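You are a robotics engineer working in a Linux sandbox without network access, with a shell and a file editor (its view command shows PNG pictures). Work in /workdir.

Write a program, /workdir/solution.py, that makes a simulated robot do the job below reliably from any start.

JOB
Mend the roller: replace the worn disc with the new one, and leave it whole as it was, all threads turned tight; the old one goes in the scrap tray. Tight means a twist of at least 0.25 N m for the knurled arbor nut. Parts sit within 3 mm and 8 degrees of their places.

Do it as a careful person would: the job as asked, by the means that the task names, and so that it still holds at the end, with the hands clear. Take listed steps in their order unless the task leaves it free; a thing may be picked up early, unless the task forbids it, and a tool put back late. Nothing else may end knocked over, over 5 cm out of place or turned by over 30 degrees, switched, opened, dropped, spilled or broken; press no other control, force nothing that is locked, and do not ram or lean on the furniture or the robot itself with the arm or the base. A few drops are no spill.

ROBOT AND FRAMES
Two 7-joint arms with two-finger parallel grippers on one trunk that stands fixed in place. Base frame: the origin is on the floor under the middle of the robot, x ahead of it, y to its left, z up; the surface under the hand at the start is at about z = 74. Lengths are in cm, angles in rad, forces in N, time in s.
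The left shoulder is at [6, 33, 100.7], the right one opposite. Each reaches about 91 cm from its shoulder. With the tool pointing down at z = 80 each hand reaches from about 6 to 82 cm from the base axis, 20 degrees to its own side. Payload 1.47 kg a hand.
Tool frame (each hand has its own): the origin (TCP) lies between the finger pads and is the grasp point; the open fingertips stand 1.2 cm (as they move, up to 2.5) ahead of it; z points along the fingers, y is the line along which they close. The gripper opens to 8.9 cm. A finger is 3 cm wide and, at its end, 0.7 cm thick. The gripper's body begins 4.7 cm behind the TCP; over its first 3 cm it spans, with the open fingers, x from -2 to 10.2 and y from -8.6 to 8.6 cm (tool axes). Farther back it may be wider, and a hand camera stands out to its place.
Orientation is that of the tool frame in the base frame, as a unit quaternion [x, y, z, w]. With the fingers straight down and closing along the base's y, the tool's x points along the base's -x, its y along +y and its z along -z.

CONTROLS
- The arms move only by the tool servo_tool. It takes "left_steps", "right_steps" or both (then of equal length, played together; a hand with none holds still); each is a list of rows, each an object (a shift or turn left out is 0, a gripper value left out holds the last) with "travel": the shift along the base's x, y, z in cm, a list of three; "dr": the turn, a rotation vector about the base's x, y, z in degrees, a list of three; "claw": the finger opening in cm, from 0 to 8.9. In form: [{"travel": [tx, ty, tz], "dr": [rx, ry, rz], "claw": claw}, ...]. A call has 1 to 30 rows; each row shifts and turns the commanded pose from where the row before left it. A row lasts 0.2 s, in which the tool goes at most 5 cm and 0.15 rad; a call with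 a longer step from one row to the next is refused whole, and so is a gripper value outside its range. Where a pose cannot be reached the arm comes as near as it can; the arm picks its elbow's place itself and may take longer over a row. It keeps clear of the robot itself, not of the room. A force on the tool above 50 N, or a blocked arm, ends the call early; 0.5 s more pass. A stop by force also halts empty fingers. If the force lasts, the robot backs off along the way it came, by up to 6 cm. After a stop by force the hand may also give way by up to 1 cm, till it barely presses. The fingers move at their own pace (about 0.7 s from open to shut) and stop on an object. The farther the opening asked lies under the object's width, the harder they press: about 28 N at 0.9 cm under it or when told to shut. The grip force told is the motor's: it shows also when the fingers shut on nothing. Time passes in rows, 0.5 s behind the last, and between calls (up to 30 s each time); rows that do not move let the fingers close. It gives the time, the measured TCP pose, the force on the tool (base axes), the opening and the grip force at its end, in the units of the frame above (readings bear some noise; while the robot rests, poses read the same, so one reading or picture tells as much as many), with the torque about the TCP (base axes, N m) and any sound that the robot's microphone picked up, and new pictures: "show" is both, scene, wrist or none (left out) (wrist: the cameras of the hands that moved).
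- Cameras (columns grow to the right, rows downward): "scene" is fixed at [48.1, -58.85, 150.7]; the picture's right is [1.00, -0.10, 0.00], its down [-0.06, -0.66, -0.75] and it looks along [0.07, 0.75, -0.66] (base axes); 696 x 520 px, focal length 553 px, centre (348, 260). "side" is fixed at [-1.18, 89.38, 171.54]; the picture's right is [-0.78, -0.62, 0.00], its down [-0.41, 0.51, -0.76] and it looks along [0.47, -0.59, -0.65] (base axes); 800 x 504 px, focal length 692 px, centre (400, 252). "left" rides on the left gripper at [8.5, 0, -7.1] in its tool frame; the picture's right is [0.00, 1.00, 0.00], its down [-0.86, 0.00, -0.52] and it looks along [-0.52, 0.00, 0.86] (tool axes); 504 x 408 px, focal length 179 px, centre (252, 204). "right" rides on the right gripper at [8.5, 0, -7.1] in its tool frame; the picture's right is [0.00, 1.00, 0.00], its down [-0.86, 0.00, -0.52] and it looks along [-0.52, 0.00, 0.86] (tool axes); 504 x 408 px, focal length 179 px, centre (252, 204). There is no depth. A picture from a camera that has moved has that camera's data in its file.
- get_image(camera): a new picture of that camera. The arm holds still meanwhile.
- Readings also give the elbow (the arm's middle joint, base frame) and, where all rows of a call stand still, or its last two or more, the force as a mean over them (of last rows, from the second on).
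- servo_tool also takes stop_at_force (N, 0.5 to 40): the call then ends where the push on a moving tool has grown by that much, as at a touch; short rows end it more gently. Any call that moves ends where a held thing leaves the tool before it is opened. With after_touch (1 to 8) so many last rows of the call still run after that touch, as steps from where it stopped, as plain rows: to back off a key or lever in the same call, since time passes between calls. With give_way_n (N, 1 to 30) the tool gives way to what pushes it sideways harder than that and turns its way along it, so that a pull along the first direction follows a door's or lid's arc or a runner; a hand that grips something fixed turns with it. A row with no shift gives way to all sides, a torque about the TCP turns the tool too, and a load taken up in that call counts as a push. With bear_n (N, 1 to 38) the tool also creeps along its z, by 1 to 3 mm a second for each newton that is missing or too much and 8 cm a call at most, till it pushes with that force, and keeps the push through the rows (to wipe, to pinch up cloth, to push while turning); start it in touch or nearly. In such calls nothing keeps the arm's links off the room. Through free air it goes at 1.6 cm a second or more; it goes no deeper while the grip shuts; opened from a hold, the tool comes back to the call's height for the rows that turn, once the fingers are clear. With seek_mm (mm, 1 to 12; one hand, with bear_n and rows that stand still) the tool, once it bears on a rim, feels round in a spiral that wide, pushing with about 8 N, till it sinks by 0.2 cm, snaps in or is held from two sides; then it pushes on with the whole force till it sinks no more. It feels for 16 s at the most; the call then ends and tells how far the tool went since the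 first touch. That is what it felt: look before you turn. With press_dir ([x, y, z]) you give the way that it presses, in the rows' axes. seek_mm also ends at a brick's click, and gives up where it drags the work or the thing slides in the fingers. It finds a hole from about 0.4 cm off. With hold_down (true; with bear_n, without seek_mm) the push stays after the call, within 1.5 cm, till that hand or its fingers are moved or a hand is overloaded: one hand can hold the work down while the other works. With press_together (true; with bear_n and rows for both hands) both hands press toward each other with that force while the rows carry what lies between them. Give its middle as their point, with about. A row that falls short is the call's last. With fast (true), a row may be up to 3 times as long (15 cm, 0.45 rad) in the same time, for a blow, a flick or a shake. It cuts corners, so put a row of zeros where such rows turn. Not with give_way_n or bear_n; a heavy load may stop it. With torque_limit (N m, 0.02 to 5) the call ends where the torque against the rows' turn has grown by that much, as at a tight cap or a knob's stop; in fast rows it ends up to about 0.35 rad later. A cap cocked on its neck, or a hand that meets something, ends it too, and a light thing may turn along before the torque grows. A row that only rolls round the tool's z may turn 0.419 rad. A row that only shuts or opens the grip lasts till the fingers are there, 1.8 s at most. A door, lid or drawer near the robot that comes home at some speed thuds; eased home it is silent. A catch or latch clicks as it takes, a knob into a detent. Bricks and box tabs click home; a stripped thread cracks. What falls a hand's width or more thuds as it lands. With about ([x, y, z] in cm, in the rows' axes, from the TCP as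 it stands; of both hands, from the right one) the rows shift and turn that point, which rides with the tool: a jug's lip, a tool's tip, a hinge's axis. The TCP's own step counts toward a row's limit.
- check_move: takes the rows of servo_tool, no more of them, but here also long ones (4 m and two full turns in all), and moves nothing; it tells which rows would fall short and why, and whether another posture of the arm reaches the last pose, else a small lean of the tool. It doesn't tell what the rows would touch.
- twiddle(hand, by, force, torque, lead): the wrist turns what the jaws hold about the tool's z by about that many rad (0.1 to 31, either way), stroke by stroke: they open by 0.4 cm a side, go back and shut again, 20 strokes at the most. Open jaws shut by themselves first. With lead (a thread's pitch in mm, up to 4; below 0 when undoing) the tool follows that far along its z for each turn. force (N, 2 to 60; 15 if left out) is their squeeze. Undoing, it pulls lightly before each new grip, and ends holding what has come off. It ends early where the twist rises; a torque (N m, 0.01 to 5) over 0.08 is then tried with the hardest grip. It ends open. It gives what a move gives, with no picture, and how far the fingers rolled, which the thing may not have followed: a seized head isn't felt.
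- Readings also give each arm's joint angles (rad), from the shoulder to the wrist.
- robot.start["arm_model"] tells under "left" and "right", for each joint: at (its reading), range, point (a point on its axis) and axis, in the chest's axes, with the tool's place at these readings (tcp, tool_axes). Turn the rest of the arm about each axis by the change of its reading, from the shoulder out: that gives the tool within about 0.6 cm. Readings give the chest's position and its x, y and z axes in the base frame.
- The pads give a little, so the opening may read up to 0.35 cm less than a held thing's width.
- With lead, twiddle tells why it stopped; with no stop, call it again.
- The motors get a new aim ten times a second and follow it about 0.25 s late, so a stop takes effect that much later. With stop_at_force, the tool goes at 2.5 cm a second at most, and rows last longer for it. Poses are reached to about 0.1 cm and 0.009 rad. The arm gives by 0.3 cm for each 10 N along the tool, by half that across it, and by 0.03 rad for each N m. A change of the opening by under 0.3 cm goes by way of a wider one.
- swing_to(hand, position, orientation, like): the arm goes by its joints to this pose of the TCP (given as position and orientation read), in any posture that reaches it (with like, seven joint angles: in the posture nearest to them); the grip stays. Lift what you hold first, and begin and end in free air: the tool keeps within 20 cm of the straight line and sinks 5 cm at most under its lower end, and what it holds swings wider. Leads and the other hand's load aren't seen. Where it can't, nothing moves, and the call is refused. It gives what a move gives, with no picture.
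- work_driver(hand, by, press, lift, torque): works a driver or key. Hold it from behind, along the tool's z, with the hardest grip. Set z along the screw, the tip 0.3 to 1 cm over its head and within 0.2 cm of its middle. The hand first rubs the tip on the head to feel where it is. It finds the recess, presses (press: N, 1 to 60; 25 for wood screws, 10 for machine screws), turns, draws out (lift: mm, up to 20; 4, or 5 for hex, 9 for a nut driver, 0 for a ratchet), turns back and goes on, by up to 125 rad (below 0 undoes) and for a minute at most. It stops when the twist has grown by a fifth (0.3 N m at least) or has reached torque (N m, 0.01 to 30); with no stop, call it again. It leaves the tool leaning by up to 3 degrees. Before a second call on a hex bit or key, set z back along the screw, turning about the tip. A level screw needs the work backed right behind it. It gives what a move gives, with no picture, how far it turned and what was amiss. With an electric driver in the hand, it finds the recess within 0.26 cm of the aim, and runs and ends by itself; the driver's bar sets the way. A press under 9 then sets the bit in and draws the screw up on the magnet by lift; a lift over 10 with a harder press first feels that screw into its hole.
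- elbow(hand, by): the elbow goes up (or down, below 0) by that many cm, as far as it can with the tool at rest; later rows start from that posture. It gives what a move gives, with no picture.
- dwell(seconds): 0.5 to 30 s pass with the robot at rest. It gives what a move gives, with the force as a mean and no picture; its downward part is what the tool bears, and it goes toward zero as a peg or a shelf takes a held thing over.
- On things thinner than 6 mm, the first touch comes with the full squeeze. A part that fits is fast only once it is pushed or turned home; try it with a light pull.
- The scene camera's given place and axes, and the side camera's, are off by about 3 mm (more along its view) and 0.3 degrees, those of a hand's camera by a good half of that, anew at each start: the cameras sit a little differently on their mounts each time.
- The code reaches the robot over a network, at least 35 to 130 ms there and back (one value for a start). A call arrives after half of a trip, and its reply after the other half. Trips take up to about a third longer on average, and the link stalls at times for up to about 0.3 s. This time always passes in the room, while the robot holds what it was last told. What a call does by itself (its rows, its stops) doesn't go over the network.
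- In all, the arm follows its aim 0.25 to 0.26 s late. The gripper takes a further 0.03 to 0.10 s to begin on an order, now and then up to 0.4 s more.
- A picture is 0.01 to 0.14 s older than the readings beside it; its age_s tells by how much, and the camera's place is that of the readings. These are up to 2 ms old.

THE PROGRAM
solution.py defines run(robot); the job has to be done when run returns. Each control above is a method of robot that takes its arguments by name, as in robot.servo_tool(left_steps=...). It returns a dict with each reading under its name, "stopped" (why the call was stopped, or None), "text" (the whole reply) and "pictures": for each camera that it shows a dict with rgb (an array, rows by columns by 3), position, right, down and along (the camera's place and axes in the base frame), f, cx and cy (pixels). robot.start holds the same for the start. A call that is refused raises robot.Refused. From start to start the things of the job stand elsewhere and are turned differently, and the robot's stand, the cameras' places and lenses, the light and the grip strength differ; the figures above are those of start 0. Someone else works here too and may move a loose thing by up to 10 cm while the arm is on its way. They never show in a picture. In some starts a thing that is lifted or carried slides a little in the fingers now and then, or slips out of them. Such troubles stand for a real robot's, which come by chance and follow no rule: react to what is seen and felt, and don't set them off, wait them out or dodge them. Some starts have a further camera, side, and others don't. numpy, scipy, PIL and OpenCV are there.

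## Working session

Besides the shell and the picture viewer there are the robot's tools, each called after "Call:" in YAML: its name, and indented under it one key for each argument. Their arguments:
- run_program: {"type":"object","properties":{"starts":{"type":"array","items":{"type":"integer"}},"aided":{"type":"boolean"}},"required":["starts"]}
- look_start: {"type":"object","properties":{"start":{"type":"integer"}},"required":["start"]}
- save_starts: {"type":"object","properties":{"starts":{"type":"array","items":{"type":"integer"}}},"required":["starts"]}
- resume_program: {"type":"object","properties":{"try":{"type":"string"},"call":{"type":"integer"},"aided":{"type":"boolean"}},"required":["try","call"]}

Start 0 reads:
t: 0.0
left_position: [39.3, 29.6, 111.4]
left_orientation: [0.0, 1.0, 0.0, 0.0]
left_force: [0.0, -0.2, 0.0]
left_ft_torque: [-0.03, 0.03, -0.03]
left_finger_gap: 8.87
left_gripper_force: 0.1
left_joint angles: [0.833, -0.565, -0.508, 2.056, -0.264, 1.592, -2.754]
left_elbow: [-0.13, 43.48, 127.83]
right_position: [37.13, -12.41, 112.89]
right_orientation: [0.0, 1.0, 0.0, 0.0]
right_force: [-0.1, -0.1, -0.3]
right_ft_torque: [0.01, -0.02, -0.03]
right_finger_gap: 8.89
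right_gripper_force: 0.1
right_joint angles: [0.979, -0.353, -0.309, 1.909, -0.105, 1.569, -2.454]
right_elbow: [4.16, -38.51, 130.0]
chest position: [-0.02, -0.02, 100.72]
chest axes: [[1.0, 0.0, 0.0], [0.0, 1.0, 0.0], [0.0, 0.0, 1.0]]
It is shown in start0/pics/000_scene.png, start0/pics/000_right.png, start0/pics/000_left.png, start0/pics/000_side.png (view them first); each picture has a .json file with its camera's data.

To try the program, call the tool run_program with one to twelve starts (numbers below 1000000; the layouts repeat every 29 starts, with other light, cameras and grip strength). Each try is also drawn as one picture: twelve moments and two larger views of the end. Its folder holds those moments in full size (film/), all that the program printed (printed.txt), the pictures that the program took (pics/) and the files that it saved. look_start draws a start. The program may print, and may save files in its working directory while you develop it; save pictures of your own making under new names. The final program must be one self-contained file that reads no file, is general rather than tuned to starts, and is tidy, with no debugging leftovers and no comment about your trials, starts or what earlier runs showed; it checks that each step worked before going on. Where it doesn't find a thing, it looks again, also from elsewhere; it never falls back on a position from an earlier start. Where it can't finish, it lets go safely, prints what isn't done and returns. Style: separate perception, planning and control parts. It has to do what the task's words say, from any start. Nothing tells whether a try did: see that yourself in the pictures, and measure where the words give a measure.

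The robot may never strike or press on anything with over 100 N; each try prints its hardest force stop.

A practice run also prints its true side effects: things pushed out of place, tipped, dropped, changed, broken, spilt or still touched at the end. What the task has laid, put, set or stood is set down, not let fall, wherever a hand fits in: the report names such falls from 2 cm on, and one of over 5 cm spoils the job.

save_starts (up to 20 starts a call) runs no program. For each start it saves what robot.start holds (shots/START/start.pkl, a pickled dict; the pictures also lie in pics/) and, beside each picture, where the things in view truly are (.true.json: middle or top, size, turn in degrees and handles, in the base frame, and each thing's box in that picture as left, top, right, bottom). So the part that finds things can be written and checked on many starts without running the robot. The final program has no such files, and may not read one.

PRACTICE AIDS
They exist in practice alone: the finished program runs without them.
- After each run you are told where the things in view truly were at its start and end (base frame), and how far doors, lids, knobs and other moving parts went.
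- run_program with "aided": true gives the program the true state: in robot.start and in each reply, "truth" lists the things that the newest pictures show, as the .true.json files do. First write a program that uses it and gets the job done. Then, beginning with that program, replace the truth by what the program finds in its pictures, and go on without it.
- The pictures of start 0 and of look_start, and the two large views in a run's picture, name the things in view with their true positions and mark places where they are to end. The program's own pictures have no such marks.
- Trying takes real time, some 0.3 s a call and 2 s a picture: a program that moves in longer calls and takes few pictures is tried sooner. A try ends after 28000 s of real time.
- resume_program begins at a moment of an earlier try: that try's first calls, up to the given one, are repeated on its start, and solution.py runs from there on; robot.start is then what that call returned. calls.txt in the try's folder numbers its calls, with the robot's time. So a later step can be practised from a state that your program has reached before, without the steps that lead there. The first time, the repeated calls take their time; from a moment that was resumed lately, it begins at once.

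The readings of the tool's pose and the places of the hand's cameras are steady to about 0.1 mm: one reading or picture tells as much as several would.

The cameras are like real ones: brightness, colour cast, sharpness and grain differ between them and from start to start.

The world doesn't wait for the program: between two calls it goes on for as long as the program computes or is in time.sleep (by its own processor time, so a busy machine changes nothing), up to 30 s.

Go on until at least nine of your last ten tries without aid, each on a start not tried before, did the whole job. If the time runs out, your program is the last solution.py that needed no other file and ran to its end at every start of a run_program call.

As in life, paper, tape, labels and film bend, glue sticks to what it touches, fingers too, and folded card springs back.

```bash
cd /workdir; ls -laR . | head -50; cat start0/pics/*.json; nproc; free -g; python3 --version
```

```text
.:
total 16
drwxr-xr-x  4 agent agent 4096 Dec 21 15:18 .
drwxr-xr-x 22 root  root  4096 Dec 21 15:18 ..
drwxr-xr-x  2 agent agent 4096 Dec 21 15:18 pics
drwxr-xr-x  3 agent agent 4096 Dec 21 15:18 start0

./pics:
total 8
drwxr-xr-x 2 agent agent 4096 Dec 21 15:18 .
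drwxr-xr-x 4 agent agent 4096 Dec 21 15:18 ..

./start0:
total 12
drwxr-xr-x 3 agent agent 4096 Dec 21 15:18 .
drwxr-xr-x 4 agent agent 4096 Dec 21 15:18 ..
drwxr-xr-x 2 agent agent 4096 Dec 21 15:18 pics

./start0/pics:
total 1536
drwxr-xr-x 2 agent agent   4096 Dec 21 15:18 .
drwxr-xr-x 3 agent agent   4096 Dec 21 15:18 ..
-rw-r--r-- 1 agent agent    191 Jan  1  1970 000_left.json
-rw-r--r-- 1 agent agent 260474 Jan  1  1970 000_left.png
-rw-r--r-- 1 agent agent    194 Jan  1  1970 000_right.json
-rw-r--r-- 1 agent agent 255582 Jan  1  1970 000_right.png
-rw-r--r-- 1 agent agent    193 Jan  1  1970 000_scene.json
-rw-r--r-- 1 agent agent 463729 Jan  1  1970 000_scene.png
-rw-r--r-- 1 agent agent    195 Jan  1  1970 000_side.json
-rw-r--r-- 1 agent agent 558503 Jan  1  1970 000_side.png
{"position": [30.78, 29.53, 118.46], "right": [-0.0015, 1.0, -0.0], "down": [0.8562, 0.0014, 0.5166], "along": [0.5166, 0.0008, -0.8562], "f": 179.1, "cx": 252.0, "cy": 204.0, "age_s": 0.029}{"position": [28.61, -12.51, 119.82], "right": [-0.0014, 1.0, 0.0002], "down": [0.8559, 0.0011, 0.5172], "along": [0.5172, 0.0009, -0.8559], "f": 179.1, "cx": 252.0, "cy": 204.0, "age_s": 0.027}{"position": [48.1, -58.85, 150.7], "right": [0.9953, -0.097, 0.0], "down": [-0.0643, -0.6599, -0.7486], "along": [0.0726, 0.7451, -0.663], "f": 552.6, "cx": 348.0, "cy": 260.0, "age_s": 0.046}{"position": [-1.18, 89.38, 171.54], "right": [-0.783, -0.622, 0.0], "down": [-0.4054, 0.5103, -0.7585], "along": [0.4717, -0.5939, -0.6517], "f": 692.4, "cx": 400.0, "cy": 252.0, "age_s": 0.036}2
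               total        used        free      shared  buff/cache   available
Mem:               3           0           3           0           0           3
Swap:              0           0           0
Python 3.13.15
```

View /workdir/start0/pics/000_scene.png

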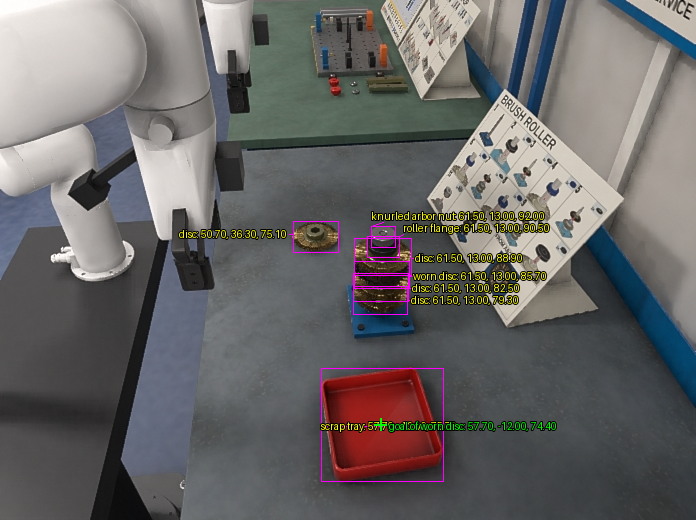

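View /workdir/start0/pics/000_right.png

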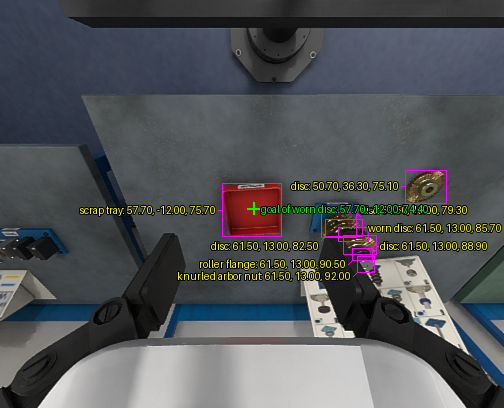

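View /workdir/start0/pics/000_left.png

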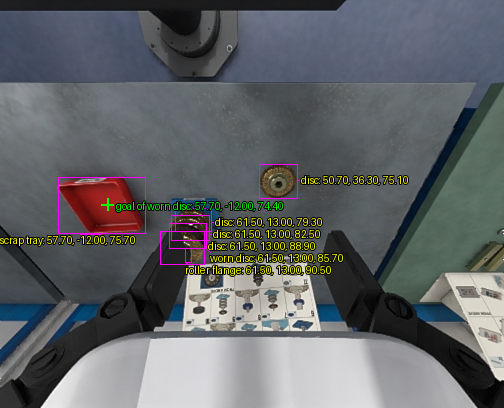

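View /workdir/start0/pics/000_side.png

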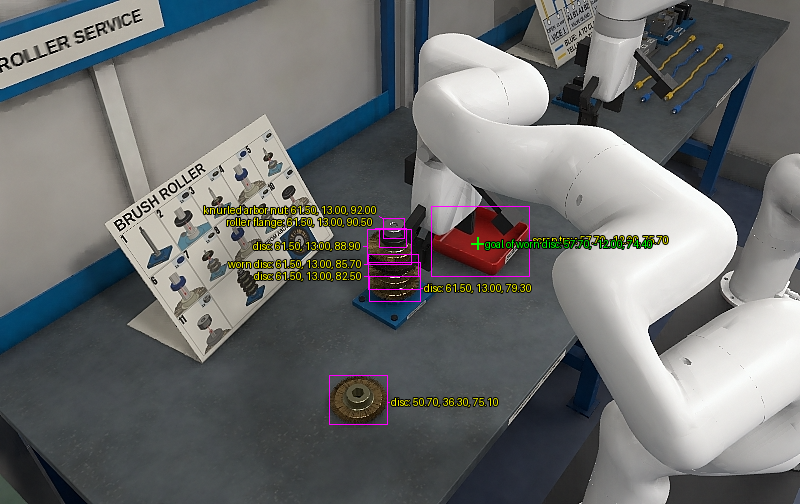

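Call:
save_starts:
  starts: [0,1,2,3,4,5,6,7,8,9,10,11,12,13,14,15,16,17,18,19]

```text
shots/0: start.pkl, pics/000_scene.true.json, pics/000_right.true.json, pics/000_left.true.json, pics/000_side.true.json
shots/1: start.pkl, pics/000_scene.true.json, pics/000_right.true.json, pics/000_left.true.json, pics/000_side.true.json
shots/2: start.pkl, pics/000_scene.true.json, pics/000_right.true.json, pics/000_left.true.json, pics/000_side.true.json
shots/3: start.pkl, pics/000_scene.true.json, pics/000_right.true.json, pics/000_left.true.json, pics/000_side.true.json
shots/4: start.pkl, pics/000_scene.true.json, pics/000_right.true.json, pics/000_left.true.json, pics/000_side.true.json
shots/5: start.pkl, pics/000_scene.true.json, pics/000_right.true.json, pics/000_left.true.json, pics/000_side.true.json
shots/6: start.pkl, pics/000_scene.true.json, pics/000_right.true.json, pics/000_left.true.json, pics/000_side.true.json
shots/7: start.pkl, pics/000_scene.true.json, pics/000_right.true.json, pics/000_left.true.json, pics/000_side.true.json
shots/8: start.pkl, pics/000_scene.true.json, pics/000_right.true.json, pics/000_left.true.json, pics/000_side.true.json
shots/9: start.pkl, pics/000_scene.true.json, pics/000_right.true.json, pics/000_left.true.json, pics/000_side.true.json
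shots/10: start.pkl, pics/000_scene.true.json, pics/000_right.true.json, pics/000_left.true.json, pics/000_side.true.json
shots/11: start.pkl, pics/000_scene.true.json, pics/000_right.true.json, pics/000_left.true.json, pics/000_side.true.json
shots/12: start.pkl, pics/000_scene.true.json, pics/000_right.true.json, pics/000_left.true.json, pics/000_side.true.json
shots/13: start.pkl, pics/000_scene.true.json, pics/000_right.true.json, pics/000_left.true.json, pics/000_side.true.json
shots/14: start.pkl, pics/000_scene.true.json, pics/000_right.true.json, pics/000_left.true.json, pics/000_side.true.json
shots/15: start.pkl, pics/000_scene.true.json, pics/000_right.true.json, pics/000_left.true.json, pics/000_side.true.json
shots/16: start.pkl, pics/000_scene.true.json, pics/000_right.true.json, pics/000_left.true.json, pics/000_side.true.json
shots/17: start.pkl, pics/000_scene.true.json, pics/000_right.true.json, pics/000_left.true.json, pics/000_side.true.json
shots/18: start.pkl, pics/000_scene.true.json, pics/000_right.true.json, pics/000_left.true.json, pics/000_side.true.json
shots/19: start.pkl, pics/000_scene.true.json, pics/000_right.true.json, pics/000_left.true.json, pics/000_side.true.json
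```

Call:
look_start:
  start: 1

```text
t: 0.0
left_position: [43.94, 42.13, 111.08]
left_orientation: [0.0, 1.0, 0.0, 0.0]
left_force: [0.0, 0.9, -0.3]
left_ft_torque: [-0.01, 0.0, -0.03]
left_finger_gap: 8.87
left_gripper_force: 0.1
left_joint angles: [-0.937, -0.353, 0.562, 1.92, 0.185, 1.525, 2.73]
left_elbow: [4.59, 26.61, 129.82]
right_position: [38.85, -4.57, 118.48]
right_orientation: [0.0, 1.0, -0.001, 0.0]
right_force: [-0.7, 0.3, -0.8]
right_ft_torque: [0.0, 0.02, -0.02]
right_finger_gap: 8.88
right_gripper_force: 0.1
right_joint angles: [0.63, -0.072, 0.079, 1.489, 0.003, 1.723, -2.433]
right_elbow: [8.22, -30.76, 130.45]
chest position: [0.0, 0.02, 100.69]
chest axes: [[1.0, 0.0004, 0.0], [-0.0004, 1.0, 0.0], [0.0, 0.0, 1.0]]
pictures: runs/002_start1/pics/000_scene.png, runs/002_start1/pics/000_right.png, runs/002_start1/pics/000_left.png, runs/002_start1/pics/000_side.png
```

```bash
cd /workdir; ls shots/0 shots/0/pics; cat shots/0/pics/000_scene.true.json; echo; python3 -c "
import pickle
d=pickle.load(open('shots/0/start.pkl','rb'))
for k,v in d.items():
    if k=='pictures':
        for c,p in v.items(): print(c,{a:(b.shape if a=='rgb' else b) for a,b in p.items()})
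    else: print(k,repr(v))
"; pip list 2>/dev/null
```

```text
shots/0:
pics
start.pkl

shots/0/pics:
000_left.json
000_left.png
000_left.true.json
000_right.json
000_right.png
000_right.true.json
000_scene.json
000_scene.png
000_scene.true.json
000_side.json
000_side.png
000_side.true.json
{"time_s": 0.0, "things": [{"name": "disc", "centre": [61.5, 13.0, 79.3], "size": [10.0, 10.0, 2.2], "yaw": -90.0, "tilt": 0, "foot_top_z": [78.2, 80.4], "box": [353, 286, 407, 314]}, {"name": "disc", "centre": [61.5, 13.0, 82.5], "size": [10.0, 10.0, 2.2], "yaw": -90.0, "tilt": 0, "foot_top_z": [81.4, 83.6], "box": [353, 273, 408, 301]}, {"name": "disc", "centre": [50.7, 36.3, 75.1], "size": [10.0, 10.0, 2.2], "yaw": 177.0, "tilt": 0, "foot_top_z": [74.0, 76.2], "box": [293, 221, 338, 252]}, {"name": "disc", "centre": [61.5, 13.0, 88.9], "size": [10.0, 10.0, 2.2], "yaw": -90.0, "tilt": 0, "foot_top_z": [87.8, 90.0], "box": [354, 238, 411, 275]}, {"name": "roller flange", "centre": [61.5, 13.0, 90.5], "size": [5.4, 5.4, 1.0], "yaw": -90.0, "tilt": 0, "foot_top_z": [90.0, 91.0], "box": [367, 236, 399, 257]}, {"name": "knurled arbor nut", "centre": [61.5, 13.0, 92.0], "size": [4.0, 3.8, 2.0], "yaw": -90.0, "tilt": 0, "foot_top_z": [91.0, 93.0], "box": [371, 226, 395, 247]}, {"name": "worn disc", "centre": [61.5, 13.0, 85.7], "size": [10.0, 10.0, 2.2], "yaw": -90.0, "tilt": 0, "foot_top_z": [84.6, 86.8], "box": [354, 261, 409, 288]}, {"name": "scrap", "top": [57.7, -12.0, 74.4], "size": [15.2, 15.2], "yaw": -86.0}, {"name": "scrap tray", "centre": [57.7, -12.0, 75.7], "size": [16.0, 16.0, 3.5], "yaw": -86.0, "tilt": 0, "foot_top_z": [74.0, 77.5], "box": [321, 368, 443, 481]}]}
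stopped None
text 't: 0.0\nleft_position: [39.3, 29.6, 111.4]\nleft_orientation: [0.0, 1.0, 0.0, 0.0]\nleft_force: [0.0, -0.2, 0.0]\nleft_ft_torque: [-0.03, 0.03, -0.03]\nleft_finger_gap: 8.87\nleft_gripper_force: 0.1\nleft_joint angles: [0.833, -0.565, -0.508, 2.056, -0.264, 1.592, -2.754]\nleft_elbow: [-0.13, 43.48, 127.83]\nright_position: [37.13, -12.41, 112.89]\nright_orientation: [0.0, 1.0, 0.0, 0.0]\nright_force: [-0.1, -0.1, -0.3]\nright_ft_torque: [0.01, -0.02, -0.03]\nright_finger_gap: 8.89\nright_gripper_force: 0.1\nright_joint angles: [0.979, -0.353, -0.309, 1.909, -0.105, 1.569, -2.454]\nright_elbow: [4.16, -38.51, 130.0]\nchest position: [-0.02, -0.02, 100.72]\nchest axes: [[1.0, 0.0, 0.0], [0.0, 1.0, 0.0], [0.0, 0.0, 1.0]]'
t 0.0
left_position [39.3, 29.6, 111.4]
left_orientation [0.0, 1.0, 0.0, 0.0]
left_force [0.0, -0.2, 0.0]
left_ft_torque [-0.03, 0.03, -0.03]
left_finger_gap 8.87
left_gripper_force 0.1
left_joint angles [0.833, -0.565, -0.508, 2.056, -0.264, 1.592, -2.754]
left_elbow [-0.13, 43.48, 127.83]
right_position [37.13, -12.41, 112.89]
right_orientation [0.0, 1.0, 0.0, 0.0]
right_force [-0.1, -0.1, -0.3]
right_ft_torque [0.01, -0.02, -0.03]
right_finger_gap 8.89
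right_gripper_force 0.1
right_joint angles [0.979, -0.353, -0.309, 1.909, -0.105, 1.569, -2.454]
right_elbow [4.16, -38.51, 130.0]
chest position [-0.02, -0.02, 100.72]
chest axes [[1.0, 0.0, 0.0], [0.0, 1.0, 0.0], [0.0, 0.0, 1.0]]
scene {'position': array([ 48.1 , -58.85, 150.7 ]), 'right': array([ 0.9953, -0.097 ,  0.    ]), 'down': array([-0.0643, -0.6599, -0.7486]), 'along': array([ 0.0726,  0.7451, -0.663 ]), 'f': 552.6, 'cx': 348.0, 'cy': 260.0, 'age_s': 0.046, 'rgb': (520, 696, 3)}
right {'position': array([ 28.61, -12.51, 119.82]), 'right': array([-1.4e-03,  1.0e+00,  2.0e-04]), 'down': array([0.8559, 0.0011, 0.5172]), 'along': array([ 0.5172,  0.0009, -0.8559]), 'f': 179.1, 'cx': 252.0, 'cy': 204.0, 'age_s': 0.027, 'rgb': (408, 504, 3)}
left {'position': array([ 30.78,  29.53, 118.46]), 'right': array([-0.0015,  1.    , -0.    ]), 'down': array([0.8562, 0.0014, 0.5166]), 'along': array([ 5.166e-01,  8.000e-04, -8.562e-01]), 'f': 179.1, 'cx': 252.0, 'cy': 204.0, 'age_s': 0.029, 'rgb': (408, 504, 3)}
side {'position': array([ -1.18,  89.38, 171.54]), 'right': array([-0.783, -0.622,  0.   ]), 'down': array([-0.4054,  0.5103, -0.7585]), 'along': array([ 0.4717, -0.5939, -0.6517]), 'f': 692.4, 'cx': 400.0, 'cy': 252.0, 'age_s': 0.036, 'rgb': (504, 800, 3)}
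arm_model {'left': {'at': [0.83305, -0.56479, -0.50876, 2.05513, -0.26354, 1.59157, -2.7543], 'range': [[-3.05433, 3.05433], [-2.02458, 2.05949], [-3.05433, 3.05433], [-0.05236, 3.15905], [-3.05433, 3.05433], [-1.65806, 3.10669], [-3.05433, 3.05433]], 'point': [[6.0, 33.0, 0.0], [6.0, 33.0, 0.0], [-4.55, 44.61, 24.75], [-0.05, 43.46, 27.2], [32.28, 32.46, 35.38], [32.28, 32.46, 35.38], [39.31, 29.58, 25.68]], 'axis': [[0.0, 0.0, -1.0], [0.74, 0.6726, 0.0], [0.3601, -0.3961, -0.8447], [0.3696, 0.8919, -0.2607], [-0.9257, 0.3776, -0.0205], [0.3777, 0.9259, -0.0002], [0.0004, 0.0001, 1.0]], 'slides': [False, False, False, False, False, False, False], 'tcp': [39.3, 29.58, 10.7], 'tool_axes': [[-1.0, 0.0, 0.0004], [0.0, 1.0, -0.0001], [-0.0004, -0.0001, -1.0]]}, 'right': {'at': [0.97861, -0.35221, -0.30823, 1.90974, -0.10472, 1.56888, -2.45323], 'range': [[-3.05433, 3.05433], [-2.02458, 2.05949], [-3.05433, 3.05433], [-0.05236, 3.15905], [-3.05433, 3.05433], [-1.65806, 3.10669], [-3.05433, 3.05433]], 'point': [[6.0, -33.0, 0.0], [6.0, -33.0, 0.0], [0.36, -41.39, 27.5], [4.3, -38.38, 29.23], [31.28, -17.24, 36.86], [31.28, -17.24, 36.86], [37.14, -12.41, 27.16]], 'axis': [[0.0, 0.0, 1.0], [-0.8297, 0.5582, 0.0], [-0.1926, -0.2862, 0.9386], [-0.6317, 0.7681, 0.1046], [0.7722, 0.6353, -0.0021], [-0.6353, 0.7722, 0.0001], [-0.0001, 0.0, -1.0]], 'slides': [False, False, False, False, False, False, False], 'tcp': [37.14, -12.41, 12.18], 'tool_axes': [[-1.0, 0.0, 0.0001], [0.0, 1.0, 0.0], [-0.0001, 0.0, -1.0]]}}
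```

Call:
save_starts:
  starts: [20,21,22,23,24,25,26,27,28]

```text
shots/20: start.pkl, pics/000_scene.true.json, pics/000_right.true.json, pics/000_left.true.json, pics/000_side.true.json
shots/21: start.pkl, pics/000_scene.true.json, pics/000_right.true.json, pics/000_left.true.json, pics/000_side.true.json
shots/22: start.pkl, pics/000_scene.true.json, pics/000_right.true.json, pics/000_left.true.json, pics/000_side.true.json
shots/23: start.pkl, pics/000_scene.true.json, pics/000_right.true.json, pics/000_left.true.json, pics/000_side.true.json
shots/24: start.pkl, pics/000_scene.true.json, pics/000_right.true.json, pics/000_left.true.json, pics/000_side.true.json
shots/25: start.pkl, pics/000_scene.true.json, pics/000_right.true.json, pics/000_left.true.json, pics/000_side.true.json
shots/26: start.pkl, pics/000_scene.true.json, pics/000_right.true.json, pics/000_left.true.json, pics/000_side.true.json
shots/27: start.pkl, pics/000_scene.true.json, pics/000_right.true.json, pics/000_left.true.json, pics/000_side.true.json
shots/28: start.pkl, pics/000_scene.true.json, pics/000_right.true.json, pics/000_left.true.json, pics/000_side.true.json
```

```bash
cd /workdir; cat > /tmp/a.py <<'E'
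import pickle,json,glob,numpy as np
for s in range(29):
    d=pickle.load(open(f'shots/{s}/start.pkl','rb'))
    th={}
    for f in glob.glob(f'shots/{s}/pics/*.true.json'):
        for t in json.load(open(f))['things']:
            th[(t['name'],tuple(t.get('centre',t.get('top'))))]=t
    print('==',s,list(d['pictures']),d['left_position'],d['right_position'],d['chest position'],d['pictures']['scene']['position'],d['pictures']['scene']['rgb'].shape, d['pictures']['scene']['f'], d['pictures']['left']['f'], d['pictures']['left']['rgb'].shape)
    for k in sorted(th,key=lambda k:(k[1][:2],k[1][2])):
        t=th[k]
        if k[0]=='scrap':continue
        print('   ',k[0],k[1],t['size'],t['yaw'],end=';')
    print()
E
python3 /tmp/a.py; python3 -c "import cv2,scipy,numpy;print(cv2.__version__,scipy.__version__,numpy.__version__)"; python3 -c "import torch"; python3 -c "import sklearn"; python3 -c "import matplotlib"; which gcc g++
```

```text
== 0 ['scene', 'right', 'left', 'side'] [39.3, 29.6, 111.4] [37.13, -12.41, 112.89] [-0.02, -0.02, 100.72] [ 48.1  -58.85 150.7 ] (520, 696, 3) 552.6 179.1 (408, 504, 3)
    disc (50.7, 36.3, 75.1) [10.0, 10.0, 2.2] 177.0;    scrap tray (57.7, -12.0, 75.7) [16.0, 16.0, 3.5] -86.0;    disc (61.5, 13.0, 79.3) [10.0, 10.0, 2.2] -90.0;    disc (61.5, 13.0, 82.5) [10.0, 10.0, 2.2] -90.0;    worn disc (61.5, 13.0, 85.7) [10.0, 10.0, 2.2] -90.0;    disc (61.5, 13.0, 88.9) [10.0, 10.0, 2.2] -90.0;    roller flange (61.5, 13.0, 90.5) [5.4, 5.4, 1.0] -90.0;    knurled arbor nut (61.5, 13.0, 92.0) [4.0, 3.8, 2.0] -90.0;
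== 1 ['scene', 'right', 'left', 'side'] [43.94, 42.13, 111.08] [38.85, -4.57, 118.48] [0.0, 0.02, 100.69] [ 17.27 -68.65 163.72] (520, 696, 3) 714.3 179.1 (408, 504, 3)
    disc (54.5, 56.0, 75.1) [10.0, 10.0, 2.2] 149.0;    disc (66.5, 28.0, 79.3) [10.0, 10.0, 2.2] -90.0;    disc (66.5, 28.0, 82.5) [10.0, 10.0, 2.2] -90.0;    worn disc (66.5, 28.0, 85.7) [10.0, 10.0, 2.2] -90.0;    disc (66.5, 28.0, 88.9) [10.0, 10.0, 2.2] -90.0;    roller flange (66.5, 28.0, 90.5) [5.4, 5.4, 1.0] -90.0;    knurled arbor nut (66.5, 28.0, 92.0) [4.0, 3.8, 2.0] -90.0;
== 2 ['scene', 'right', 'left', 'side'] [33.38, 20.45, 119.01] [37.94, -9.7, 111.29] [-0.0, -0.0, 100.71] [ 28.88  81.15 139.68] (520, 696, 3) 583.1 179.1 (408, 504, 3)
    scrap tray (61.5, -5.3, 75.7) [16.0, 16.0, 3.5] -85.0;    disc (61.5, 13.0, 79.3) [10.0, 10.0, 2.2] -90.0;    disc (61.5, 13.0, 82.5) [10.0, 10.0, 2.2] -90.0;    worn disc (61.5, 13.0, 85.7) [10.0, 10.0, 2.2] -90.0;    disc (61.5, 13.0, 88.9) [10.0, 10.0, 2.2] -90.0;    roller flange (61.5, 13.0, 90.5) [5.4, 5.4, 1.0] -90.0;    knurled arbor nut (61.5, 13.0, 92.0) [4.0, 3.8, 2.0] -90.0;    disc (62.3, 31.9, 75.1) [10.0, 10.0, 2.2] -65.0;
== 3 ['scene', 'right', 'left', 'side'] [39.12, -1.7, 114.47] [27.12, -28.27, 121.71] [0.01, 0.01, 100.71] [ 61.34  47.97 162.93] (520, 696, 3) 538.8 179.1 (408, 504, 3)
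    disc (51.5, -27.0, 79.3) [10.0, 10.0, 2.2] -90.0;    disc (51.5, -27.0, 82.5) [10.0, 10.0, 2.2] -90.0;    worn disc (51.5, -27.0, 85.7) [10.0, 10.0, 2.2] -90.0;    disc (51.5, -27.0, 88.9) [10.0, 10.0, 2.2] -90.0;    roller flange (51.5, -27.0, 90.5) [5.4, 5.4, 1.0] -90.0;    knurled arbor nut (51.5, -27.0, 92.0) [4.0, 3.8, 2.0] -90.0;    disc (57.4, -7.4, 75.1) [10.0, 10.0, 2.2] -25.0;
== 4 ['scene', 'right', 'left', 'side'] [34.24, 31.15, 112.67] [38.89, -4.73, 118.65] [-0.01, 0.01, 100.71] [ 10.   100.81 142.93] (520, 696, 3) 632.9 179.1 (408, 504, 3)
    scrap tray (46.0, 0.2, 75.7) [16.0, 16.0, 3.5] -116.0;    disc (47.4, 41.9, 75.1) [10.0, 10.0, 2.2] 147.0;    disc (51.5, 23.0, 79.3) [10.0, 10.0, 2.2] -90.0;    disc (51.5, 23.0, 82.5) [10.0, 10.0, 2.2] -90.0;    worn disc (51.5, 23.0, 85.7) [10.0, 10.0, 2.2] -90.0;    disc (51.5, 23.0, 88.9) [10.0, 10.0, 2.2] -90.0;    roller flange (51.5, 23.0, 90.5) [5.4, 5.4, 1.0] -90.0;    knurled arbor nut (51.5, 23.0, 92.0) [4.0, 3.8, 2.0] -90.0;
== 5 ['scene', 'right', 'left', 'side'] [34.63, 18.29, 111.04] [37.47, -11.42, 116.24] [0.0, 0.01, 100.69] [ 31.26  90.92 145.48] (520, 696, 3) 615.5 179.1 (408, 504, 3)
    disc (41.8, 27.0, 75.1) [10.0, 10.0, 2.2] -106.0;    disc (61.5, 13.0, 79.3) [10.0, 10.0, 2.2] -90.0;    disc (61.5, 13.0, 82.5) [10.0, 10.0, 2.2] -90.0;    worn disc (61.5, 13.0, 85.7) [10.0, 10.0, 2.2] -90.0;    disc (61.5, 13.0, 88.9) [10.0, 10.0, 2.2] -90.0;    roller flange (61.5, 13.0, 90.5) [5.4, 5.4, 1.0] -90.0;    knurled arbor nut (61.5, 13.0, 92.0) [4.0, 3.8, 2.0] -90.0;
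== 6 ['scene', 'right', 'left', 'side'] [35.98, 15.42, 117.38] [36.1, -15.18, 115.1] [-0.02, 0.01, 100.69] [ 29.59 -91.64 173.01] (520, 696, 3) 714.3 179.1 (408, 504, 3)
    disc (55.7, 33.9, 75.1) [10.0, 10.0, 2.2] -157.0;    disc (56.5, 8.0, 79.3) [10.0, 10.0, 2.2] -90.0;    disc (56.5, 8.0, 82.5) [10.0, 10.0, 2.2] -90.0;    worn disc (56.5, 8.0, 85.7) [10.0, 10.0, 2.2] -90.0;    disc (56.5, 8.0, 88.9) [10.0, 10.0, 2.2] -90.0;    roller flange (56.5, 8.0, 90.5) [5.4, 5.4, 1.0] -90.0;    knurled arbor nut (56.5, 8.0, 92.0) [4.0, 3.8, 2.0] -90.0;
== 7 ['scene', 'right', 'left', 'side'] [32.79, 21.44, 120.5] [37.47, -11.42, 114.27] [0.01, -0.01, 100.7] [ 10.25 -98.94 213.73] (520, 696, 3) 714.3 179.1 (408, 504, 3)
    disc (56.5, 8.0, 79.3) [10.0, 10.0, 2.2] -90.0;    disc (56.5, 8.0, 82.5) [10.0, 10.0, 2.2] -90.0;    worn disc (56.5, 8.0, 85.7) [10.0, 10.0, 2.2] -90.0;    disc (56.5, 8.0, 88.9) [10.0, 10.0, 2.2] -90.0;    roller flange (56.5, 8.0, 90.5) [5.4, 5.4, 1.0] -90.0;    knurled arbor nut (56.5, 8.0, 92.0) [4.0, 3.8, 2.0] -90.0;    disc (58.4, 25.6, 75.1) [10.0, 10.0, 2.2] 153.0;
== 8 ['scene', 'right', 'left', 'side'] [31.88, 3.08, 117.55] [28.31, -27.06, 121.0] [0.0, 0.0, 100.71] [ 25.64  59.38 165.7 ] (520, 696, 3) 624.1 179.1 (408, 504, 3)
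    disc (35.8, -15.2, 75.1) [10.0, 10.0, 2.2] 11.0;    disc (51.5, -17.0, 79.3) [10.0, 10.0, 2.2] -90.0;    disc (51.5, -17.0, 82.5) [10.0, 10.0, 2.2] -90.0;    worn disc (51.5, -17.0, 85.7) [10.0, 10.0, 2.2] -90.0;    disc (51.5, -17.0, 88.9) [10.0, 10.0, 2.2] -90.0;    roller flange (51.5, -17.0, 90.5) [5.4, 5.4, 1.0] -90.0;    knurled arbor nut (51.5, -17.0, 92.0) [4.0, 3.8, 2.0] -90.0;
== 9 ['scene', 'right', 'left', 'side'] [39.09, -2.54, 108.89] [34.91, -40.57, 116.29] [0.0, -0.01, 100.7] [  13.35 -143.45  196.25] (520, 696, 3) 714.3 179.1 (408, 504, 3)
    scrap tray (42.1, -38.7, 75.7) [16.0, 16.0, 3.5] -89.0;    disc (42.3, -0.7, 75.1) [10.0, 10.0, 2.2] -116.0;    disc (51.5, -17.0, 79.3) [10.0, 10.0, 2.2] -90.0;    disc (51.5, -17.0, 82.5) [10.0, 10.0, 2.2] -90.0;    worn disc (51.5, -17.0, 85.7) [10.0, 10.0, 2.2] -90.0;    disc (51.5, -17.0, 88.9) [10.0, 10.0, 2.2] -90.0;    roller flange (51.5, -17.0, 90.5) [5.4, 5.4, 1.0] -90.0;    knurled arbor nut (51.5, -17.0, 92.0) [4.0, 3.8, 2.0] -90.0;
== 10 ['scene', 'right', 'left', 'side'] [33.56, 39.24, 113.34] [39.13, 1.37, 111.93] [-0.0, -0.0, 100.69] [-35.17 -39.51 161.71] (520, 696, 3) 714.3 179.1 (408, 504, 3)
    disc (40.6, 40.8, 75.1) [10.0, 10.0, 2.2] 101.0;    scrap tray (55.2, 1.3, 75.7) [16.0, 16.0, 3.5] -62.0;    disc (56.5, 28.0, 79.3) [10.0, 10.0, 2.2] -90.0;    disc (56.5, 28.0, 82.5) [10.0, 10.0, 2.2] -90.0;    worn disc (56.5, 28.0, 85.7) [10.0, 10.0, 2.2] -90.0;    disc (56.5, 28.0, 88.9) [10.0, 10.0, 2.2] -90.0;    roller flange (56.5, 28.0, 90.5) [5.4, 5.4, 1.0] -90.0;    knurled arbor nut (56.5, 28.0, 92.0) [4.0, 3.8, 2.0] -90.0;
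== 11 ['scene', 'right', 'left', 'side'] [34.18, 19.13, 115.23] [37.63, -10.88, 121.26] [0.02, 0.01, 100.69] [  3.38  82.96 143.44] (520, 696, 3) 660.9 179.1 (408, 504, 3)
    disc (51.5, 13.0, 79.3) [10.0, 10.0, 2.2] -90.0;    disc (51.5, 13.0, 82.5) [10.0, 10.0, 2.2] -90.0;    worn disc (51.5, 13.0, 85.7) [10.0, 10.0, 2.2] -90.0;    disc (51.5, 13.0, 88.9) [10.0, 10.0, 2.2] -90.0;    roller flange (51.5, 13.0, 90.5) [5.4, 5.4, 1.0] -90.0;    knurled arbor nut (51.5, 13.0, 92.0) [4.0, 3.8, 2.0] -90.0;    disc (56.4, 36.0, 75.1) [10.0, 10.0, 2.2] 40.0;
== 12 ['scene', 'right', 'left', 'side'] [36.38, 14.49, 118.65] [37.15, -12.33, 121.89] [0.01, 0.01, 100.7] [ 33.91 -69.91 144.59] (520, 696, 3) 648.2 179.1 (408, 504, 3)
    disc (66.5, 8.0, 79.3) [10.0, 10.0, 2.2] -90.0;    disc (66.5, 8.0, 82.5) [10.0, 10.0, 2.2] -90.0;    worn disc (66.5, 8.0, 85.7) [10.0, 10.0, 2.2] -90.0;    disc (66.5, 8.0, 88.9) [10.0, 10.0, 2.2] -90.0;    roller flange (66.5, 8.0, 90.5) [5.4, 5.4, 1.0] -90.0;    knurled arbor nut (66.5, 8.0, 92.0) [4.0, 3.8, 2.0] -90.0;    disc (68.4, 26.9, 75.1) [10.0, 10.0, 2.2] -57.0;
== 13 ['scene', 'right', 'left', 'side'] [34.91, 17.73, 113.23] [37.29, -11.93, 111.47] [-0.0, 0.01, 100.7] [-16.76 -31.08 143.08] (520, 696, 3) 663.1 179.1 (408, 504, 3)
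    scrap tray (52.9, -12.6, 75.7) [16.0, 16.0, 3.5] -113.0;    disc (56.5, 8.0, 79.3) [10.0, 10.0, 2.2] -90.0;    disc (56.5, 8.0, 82.5) [10.0, 10.0, 2.2] -90.0;    worn disc (56.5, 8.0, 85.7) [10.0, 10.0, 2.2] -90.0;    disc (56.5, 8.0, 88.9) [10.0, 10.0, 2.2] -90.0;    roller flange (56.5, 8.0, 90.5) [5.4, 5.4, 1.0] -90.0;    knurled arbor nut (56.5, 8.0, 92.0) [4.0, 3.8, 2.0] -90.0;    disc (60.1, 36.6, 75.1) [10.0, 10.0, 2.2] 124.0;
== 14 ['scene', 'right', 'left', 'side'] [31.89, -3.0, 117.04] [43.66, -49.68, 118.15] [0.01, 0.01, 100.7] [ -0.66 -77.03 154.86] (520, 696, 3) 657.3 179.1 (408, 504, 3)
    scrap tray (47.6, -47.6, 75.7) [16.0, 16.0, 3.5] -110.0;    disc (51.2, -1.8, 75.1) [10.0, 10.0, 2.2] -178.0;    disc (51.5, -27.0, 79.3) [10.0, 10.0, 2.2] -90.0;    disc (51.5, -27.0, 82.5) [10.0, 10.0, 2.2] -90.0;    worn disc (51.5, -27.0, 85.7) [10.0, 10.0, 2.2] -90.0;    disc (51.5, -27.0, 88.9) [10.0, 10.0, 2.2] -90.0;    roller flange (51.5, -27.0, 90.5) [5.4, 5.4, 1.0] -90.0;    knurled arbor nut (51.5, -27.0, 92.0) [4.0, 3.8, 2.0] -90.0;
== 15 ['scene', 'right', 'left', 'side'] [38.39, 7.69, 113.79] [39.72, -23.76, 110.95] [0.01, 0.01, 100.71] [  5.11  96.15 166.25] (520, 696, 3) 714.3 179.1 (408, 504, 3)
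    disc (35.1, 2.6, 75.1) [10.0, 10.0, 2.2] 0.0;    scrap tray (48.5, -32.2, 75.7) [16.0, 16.0, 3.5] -113.0;    disc (51.5, -7.0, 79.3) [10.0, 10.0, 2.2] -90.0;    disc (51.5, -7.0, 82.5) [10.0, 10.0, 2.2] -90.0;    worn disc (51.5, -7.0, 85.7) [10.0, 10.0, 2.2] -90.0;    disc (51.5, -7.0, 88.9) [10.0, 10.0, 2.2] -90.0;    roller flange (51.5, -7.0, 90.5) [5.4, 5.4, 1.0] -90.0;    knurled arbor nut (51.5, -7.0, 92.0) [4.0, 3.8, 2.0] -90.0;
== 16 ['scene', 'right', 'left', 'side'] [34.16, 19.16, 115.0] [36.05, -15.28, 114.03] [-0.01, -0.0, 100.68] [  7.19  81.52 188.93] (520, 696, 3) 714.3 179.1 (408, 504, 3)
    disc (66.5, 8.0, 79.3) [10.0, 10.0, 2.2] -90.0;    disc (66.5, 8.0, 82.5) [10.0, 10.0, 2.2] -90.0;    worn disc (66.5, 8.0, 85.7) [10.0, 10.0, 2.2] -90.0;    disc (66.5, 8.0, 88.9) [10.0, 10.0, 2.2] -90.0;    roller flange (66.5, 8.0, 90.5) [5.4, 5.4, 1.0] -90.0;    knurled arbor nut (66.5, 8.0, 92.0) [4.0, 3.8, 2.0] -90.0;    disc (69.2, 25.9, 75.1) [10.0, 10.0, 2.2] 38.0;
== 17 ['scene', 'right', 'left', 'side'] [33.35, 32.13, 117.37] [39.17, -0.05, 113.94] [-0.0, 0.0, 100.7] [ 26.99  92.67 164.49] (520, 696, 3) 682.8 179.1 (408, 504, 3)
    disc (51.5, 23.0, 79.3) [10.0, 10.0, 2.2] -90.0;    disc (51.5, 23.0, 82.5) [10.0, 10.0, 2.2] -90.0;    worn disc (51.5, 23.0, 85.7) [10.0, 10.0, 2.2] -90.0;    disc (51.5, 23.0, 88.9) [10.0, 10.0, 2.2] -90.0;    roller flange (51.5, 23.0, 90.5) [5.4, 5.4, 1.0] -90.0;    knurled arbor nut (51.5, 23.0, 92.0) [4.0, 3.8, 2.0] -90.0;    disc (61.4, 33.7, 75.1) [10.0, 10.0, 2.2] -34.0;
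== 18 ['scene', 'right', 'left', 'side'] [31.87, 22.76, 114.05] [38.28, -8.27, 112.88] [-0.01, -0.01, 100.71] [ 37.3  -57.73 148.14] (520, 696, 3) 557.0 179.1 (408, 504, 3)
    disc (48.4, 30.7, 75.1) [10.0, 10.0, 2.2] -174.0;    scrap tray (57.5, -11.9, 75.7) [16.0, 16.0, 3.5] -97.0;    disc (61.5, 13.0, 79.3) [10.0, 10.0, 2.2] -90.0;    disc (61.5, 13.0, 82.5) [10.0, 10.0, 2.2] -90.0;    worn disc (61.5, 13.0, 85.7) [10.0, 10.0, 2.2] -90.0;    disc (61.5, 13.0, 88.9) [10.0, 10.0, 2.2] -90.0;    roller flange (61.5, 13.0, 90.5) [5.4, 5.4, 1.0] -90.0;    knurled arbor nut (61.5, 13.0, 92.0) [4.0, 3.8, 2.0] -90.0;
== 19 ['scene', 'right', 'left', 'side'] [36.48, 28.49, 113.62] [39.14, -0.88, 113.52] [-0.01, -0.02, 100.7] [ 42.37  86.73 167.1 ] (520, 696, 3) 714.3 179.1 (408, 504, 3)
    scrap tray (54.4, 0.2, 75.7) [16.0, 16.0, 3.5] -85.0;    disc (61.5, 23.0, 79.3) [10.0, 10.0, 2.2] -90.0;    disc (61.5, 23.0, 82.5) [10.0, 10.0, 2.2] -90.0;    worn disc (61.5, 23.0, 85.7) [10.0, 10.0, 2.2] -90.0;    disc (61.5, 23.0, 88.9) [10.0, 10.0, 2.2] -90.0;    roller flange (61.5, 23.0, 90.5) [5.4, 5.4, 1.0] -90.0;    knurled arbor nut (61.5, 23.0, 92.0) [4.0, 3.8, 2.0] -90.0;    disc (71.8, 38.0, 75.1) [10.0, 10.0, 2.2] 48.0;
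== 20 ['scene', 'right', 'left', 'side'] [36.14, 15.03, 112.56] [36.68, -13.7, 120.48] [0.01, -0.01, 100.7] [ 53.75  87.3  140.98] (520, 696, 3) 621.5 179.1 (408, 504, 3)
    disc (66.5, 8.0, 79.3) [10.0, 10.0, 2.2] -90.0;    disc (66.5, 8.0, 82.5) [10.0, 10.0, 2.2] -90.0;    worn disc (66.5, 8.0, 85.7) [10.0, 10.0, 2.2] -90.0;    disc (66.5, 8.0, 88.9) [10.0, 10.0, 2.2] -90.0;    roller flange (66.5, 8.0, 90.5) [5.4, 5.4, 1.0] -90.0;    knurled arbor nut (66.5, 8.0, 92.0) [4.0, 3.8, 2.0] -90.0;    disc (70.5, 23.7, 75.1) [10.0, 10.0, 2.2] -41.0;
== 21 ['scene', 'right', 'left', 'side'] [31.93, 2.68, 115.78] [40.79, -46.13, 114.8] [-0.0, -0.01, 100.72] [ 25.12  62.86 149.38] (520, 696, 3) 660.6 179.1 (408, 504, 3)
    disc (48.8, -2.4, 75.1) [10.0, 10.0, 2.2] -59.0;    disc (56.5, -22.0, 79.3) [10.0, 10.0, 2.2] -90.0;    disc (56.5, -22.0, 82.5) [10.0, 10.0, 2.2] -90.0;    worn disc (56.5, -22.0, 85.7) [10.0, 10.0, 2.2] -90.0;    disc (56.5, -22.0, 88.9) [10.0, 10.0, 2.2] -90.0;    roller flange (56.5, -22.0, 90.5) [5.4, 5.4, 1.0] -90.0;    knurled arbor nut (56.5, -22.0, 92.0) [4.0, 3.8, 2.0] -90.0;
== 22 ['scene', 'right', 'left', 'side'] [38.93, -4.21, 108.9] [38.64, -40.07, 116.34] [-0.01, -0.01, 100.68] [ 18.91 -92.31 142.72] (520, 696, 3) 593.8 179.1 (408, 504, 3)
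    disc (56.5, -27.0, 79.3) [10.0, 10.0, 2.2] -90.0;    disc (56.5, -27.0, 82.5) [10.0, 10.0, 2.2] -90.0;    worn disc (56.5, -27.0, 85.7) [10.0, 10.0, 2.2] -90.0;    disc (56.5, -27.0, 88.9) [10.0, 10.0, 2.2] -90.0;    roller flange (56.5, -27.0, 90.5) [5.4, 5.4, 1.0] -90.0;    knurled arbor nut (56.5, -27.0, 92.0) [4.0, 3.8, 2.0] -90.0;    disc (62.2, -12.8, 75.1) [10.0, 10.0, 2.2] 177.0;
== 23 ['scene', 'right', 'left', 'side'] [35.12, 17.32, 120.74] [37.53, -11.17, 121.04] [0.0, -0.01, 100.71] [  2.86  74.64 150.26] (520, 696, 3) 645.1 179.1 (408, 504, 3)
    disc (69.0, 29.9, 75.1) [10.0, 10.0, 2.2] 24.0;    disc (71.5, 13.0, 79.3) [10.0, 10.0, 2.2] -90.0;    disc (71.5, 13.0, 82.5) [10.0, 10.0, 2.2] -90.0;    worn disc (71.5, 13.0, 85.7) [10.0, 10.0, 2.2] -90.0;    disc (71.5, 13.0, 88.9) [10.0, 10.0, 2.2] -90.0;    roller flange (71.5, 13.0, 90.5) [5.4, 5.4, 1.0] -90.0;    knurled arbor nut (71.5, 13.0, 92.0) [4.0, 3.8, 2.0] -90.0;
== 24 ['scene', 'right', 'left', 'side'] [35.88, 29.18, 119.89] [39.17, -0.15, 113.79] [0.0, -0.0, 100.71] [ 26.41  85.13 159.4 ] (520, 696, 3) 622.3 179.1 (408, 504, 3)
    scrap tray (45.3, 1.5, 75.7) [16.0, 16.0, 3.5] -57.0;    disc (51.5, 23.0, 79.3) [10.0, 10.0, 2.2] -90.0;    disc (51.5, 23.0, 82.5) [10.0, 10.0, 2.2] -90.0;    worn disc (51.5, 23.0, 85.7) [10.0, 10.0, 2.2] -90.0;    disc (51.5, 23.0, 88.9) [10.0, 10.0, 2.2] -90.0;    roller flange (51.5, 23.0, 90.5) [5.4, 5.4, 1.0] -90.0;    knurled arbor nut (51.5, 23.0, 92.0) [4.0, 3.8, 2.0] -90.0;    disc (58.8, 47.6, 75.1) [10.0, 10.0, 2.2] -139.0;
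== 25 ['scene', 'right', 'left', 'side'] [32.36, 33.11, 117.63] [39.13, 1.65, 115.95] [-0.0, -0.02, 100.68] [ 33.37  98.57 175.23] (520, 696, 3) 651.9 179.1 (408, 504, 3)
    scrap tray (50.3, 0.7, 75.7) [16.0, 16.0, 3.5] -79.0;    disc (56.5, 28.0, 79.3) [10.0, 10.0, 2.2] -90.0;    disc (56.5, 28.0, 82.5) [10.0, 10.0, 2.2] -90.0;    worn disc (56.5, 28.0, 85.7) [10.0, 10.0, 2.2] -90.0;    disc (56.5, 28.0, 88.9) [10.0, 10.0, 2.2] -90.0;    roller flange (56.5, 28.0, 90.5) [5.4, 5.4, 1.0] -90.0;    knurled arbor nut (56.5, 28.0, 92.0) [4.0, 3.8, 2.0] -90.0;    disc (60.1, 42.6, 75.1) [10.0, 10.0, 2.2] 20.0;
== 26 ['scene', 'right', 'left', 'side'] [35.25, 17.05, 118.55] [38.18, -8.72, 116.91] [0.0, -0.02, 100.71] [ 45.27 -57.65 156.48] (520, 696, 3) 554.7 179.1 (408, 504, 3)
    disc (61.5, 13.0, 79.3) [10.0, 10.0, 2.2] -90.0;    disc (61.5, 13.0, 82.5) [10.0, 10.0, 2.2] -90.0;    worn disc (61.5, 13.0, 85.7) [10.0, 10.0, 2.2] -90.0;    disc (61.5, 13.0, 88.9) [10.0, 10.0, 2.2] -90.0;    roller flange (61.5, 13.0, 90.5) [5.4, 5.4, 1.0] -90.0;    knurled arbor nut (61.5, 13.0, 92.0) [4.0, 3.8, 2.0] -90.0;    disc (67.1, 31.8, 75.1) [10.0, 10.0, 2.2] -151.0;
== 27 ['scene', 'right', 'left', 'side'] [46.26, 0.32, 111.63] [33.14, -32.29, 114.61] [0.0, -0.01, 100.71] [  33.8  -105.84  185.8 ] (520, 696, 3) 714.3 179.1 (408, 504, 3)
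    disc (60.3, 4.0, 75.1) [10.0, 10.0, 2.2] -119.0;    disc (61.5, -17.0, 79.3) [10.0, 10.0, 2.2] -90.0;    disc (61.5, -17.0, 82.5) [10.0, 10.0, 2.2] -90.0;    worn disc (61.5, -17.0, 85.7) [10.0, 10.0, 2.2] -90.0;    disc (61.5, -17.0, 88.9) [10.0, 10.0, 2.2] -90.0;    roller flange (61.5, -17.0, 90.5) [5.4, 5.4, 1.0] -90.0;    knurled arbor nut (61.5, -17.0, 92.0) [4.0, 3.8, 2.0] -90.0;
== 28 ['scene', 'right', 'left', 'side'] [36.05, 15.27, 119.95] [37.92, -9.84, 118.81] [0.0, -0.01, 100.7] [ -5.93  81.84 182.14] (520, 696, 3) 714.3 179.1 (408, 504, 3)
    disc (46.4, 35.3, 75.1) [10.0, 10.0, 2.2] -112.0;    disc (56.5, 8.0, 79.3) [10.0, 10.0, 2.2] -90.0;    disc (56.5, 8.0, 82.5) [10.0, 10.0, 2.2] -90.0;    worn disc (56.5, 8.0, 85.7) [10.0, 10.0, 2.2] -90.0;    disc (56.5, 8.0, 88.9) [10.0, 10.0, 2.2] -90.0;    roller flange (56.5, 8.0, 90.5) [5.4, 5.4, 1.0] -90.0;    knurled arbor nut (56.5, 8.0, 92.0) [4.0, 3.8, 2.0] -90.0;
4.12.0 1.16.1 2.3.5Traceback (most recent call last):
  File "<string>", line 1, in <module>
    import torch
ModuleNotFoundError: No module named 'torch'
Traceback (most recent call last):
  File "<string>", line 1, in <module>
    import sklearn
ModuleNotFoundError: No module named 'sklearn'
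Traceback (most recent call last):
  File "<string>", line 1, in <module>
    import matplotlib
ModuleNotFoundError: No module named 'matplotlib'
which: no gcc in (/usr/local/sbin:/usr/local/bin:/usr/sbin:/usr/bin:/sbin:/bin)
which: no g++ in (/usr/local/sbin:/usr/local/bin:/usr/sbin:/usr/bin:/sbin:/bin)
```

```bash
cd /workdir; cat > /tmp/a.py <<'E'
import pickle,json,glob,numpy as np
from PIL import Image
for s in range(29):
    th={}
    for f in glob.glob(f'shots/{s}/pics/*.true.json'):
        for t in json.load(open(f))['things']:
            if 'scrap' in t['name'] or t['name'] not in ('disc','worn disc','roller flange','knurled arbor nut'): th[t['name']]=t
    print(s,th.get('scrap'),[k for k in th])
for g in range(0,29,6):
    W=Image.new('RGB',(696*3,520*2))
    for i,s in enumerate(range(g,min(29,g+6))):
        d=pickle.load(open(f'shots/{s}/start.pkl','rb'))
        W.paste(Image.fromarray(d['pictures']['scene']['rgb']),(696*(i%3),520*(i//3)))
    W.save(f'/tmp/m{g}.png')
E
python3 /tmp/a.py
```

```text
0 {'name': 'scrap', 'top': [57.7, -12.0, 74.4], 'size': [15.2, 15.2], 'yaw': -86.0} ['scrap', 'scrap tray']
1 {'name': 'scrap', 'top': [72.5, 4.3, 74.4], 'size': [15.2, 15.2], 'yaw': -75.0} ['scrap']
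2 {'name': 'scrap', 'top': [61.5, -5.3, 74.4], 'size': [15.2, 15.2], 'yaw': -85.0} ['scrap', 'scrap tray']
3 {'name': 'scrap', 'top': [66.9, -44.5, 74.4], 'size': [15.2, 15.2], 'yaw': -90.0} ['scrap']
4 {'name': 'scrap', 'top': [46.0, 0.2, 74.4], 'size': [15.2, 15.2], 'yaw': -116.0} ['scrap', 'scrap tray']
5 {'name': 'scrap', 'top': [62.5, -12.0, 74.4], 'size': [15.2, 15.2], 'yaw': -62.0} ['scrap']
6 {'name': 'scrap', 'top': [73.3, -14.4, 74.4], 'size': [15.2, 15.2], 'yaw': -69.0} ['scrap']
7 {'name': 'scrap', 'top': [73.3, -10.0, 74.4], 'size': [15.2, 15.2], 'yaw': -98.0} ['scrap']
8 {'name': 'scrap', 'top': [66.4, -38.0, 74.4], 'size': [15.2, 15.2], 'yaw': -100.0} ['scrap']
9 {'name': 'scrap', 'top': [42.1, -38.7, 74.4], 'size': [15.2, 15.2], 'yaw': -89.0} ['scrap', 'scrap tray']
10 {'name': 'scrap', 'top': [55.2, 1.3, 74.4], 'size': [15.2, 15.2], 'yaw': -62.0} ['scrap', 'scrap tray']
11 {'name': 'scrap', 'top': [62.1, -7.4, 74.4], 'size': [15.2, 15.2], 'yaw': -88.0} ['scrap']
12 {'name': 'scrap', 'top': [74.8, -18.2, 74.4], 'size': [15.2, 15.2], 'yaw': -112.0} ['scrap']
13 {'name': 'scrap', 'top': [52.9, -12.6, 74.4], 'size': [15.2, 15.2], 'yaw': -113.0} ['scrap', 'scrap tray']
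14 {'name': 'scrap', 'top': [47.6, -47.6, 74.4], 'size': [15.2, 15.2], 'yaw': -110.0} ['scrap', 'scrap tray']
15 {'name': 'scrap', 'top': [48.5, -32.2, 74.4], 'size': [15.2, 15.2], 'yaw': -113.0} ['scrap', 'scrap tray']
16 {'name': 'scrap', 'top': [72.5, -15.8, 74.4], 'size': [15.2, 15.2], 'yaw': -126.0} ['scrap']
17 {'name': 'scrap', 'top': [61.5, 3.6, 74.4], 'size': [15.2, 15.2], 'yaw': -68.0} ['scrap']
18 {'name': 'scrap', 'top': [57.5, -11.9, 74.4], 'size': [15.2, 15.2], 'yaw': -97.0} ['scrap', 'scrap tray']
19 {'name': 'scrap', 'top': [54.4, 0.2, 74.4], 'size': [15.2, 15.2], 'yaw': -85.0} ['scrap', 'scrap tray']
20 {'name': 'scrap', 'top': [73.2, -10.5, 74.4], 'size': [15.2, 15.2], 'yaw': -106.0} ['scrap']
21 {'name': 'scrap', 'top': [72.7, -43.9, 74.4], 'size': [15.2, 15.2], 'yaw': -102.0} ['scrap']
22 {'name': 'scrap', 'top': [56.8, -48.0, 74.4], 'size': [15.2, 15.2], 'yaw': -105.0} ['scrap']
23 {'name': 'scrap', 'top': [61.9, -9.1, 74.4], 'size': [15.2, 15.2], 'yaw': -63.0} ['scrap']
24 {'name': 'scrap', 'top': [45.3, 1.5, 74.4], 'size': [15.2, 15.2], 'yaw': -57.0} ['scrap', 'scrap tray']
25 {'name': 'scrap', 'top': [50.3, 0.7, 74.4], 'size': [15.2, 15.2], 'yaw': -79.0} ['scrap', 'scrap tray']
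26 {'name': 'scrap', 'top': [59.5, -14.6, 74.4], 'size': [15.2, 15.2], 'yaw': -113.0} ['scrap']
27 {'name': 'scrap', 'top': [57.2, -44.4, 74.4], 'size': [15.2, 15.2], 'yaw': -115.0} ['scrap']
28 {'name': 'scrap', 'top': [70.7, -10.3, 74.4], 'size': [15.2, 15.2], 'yaw': -71.0} ['scrap']
```

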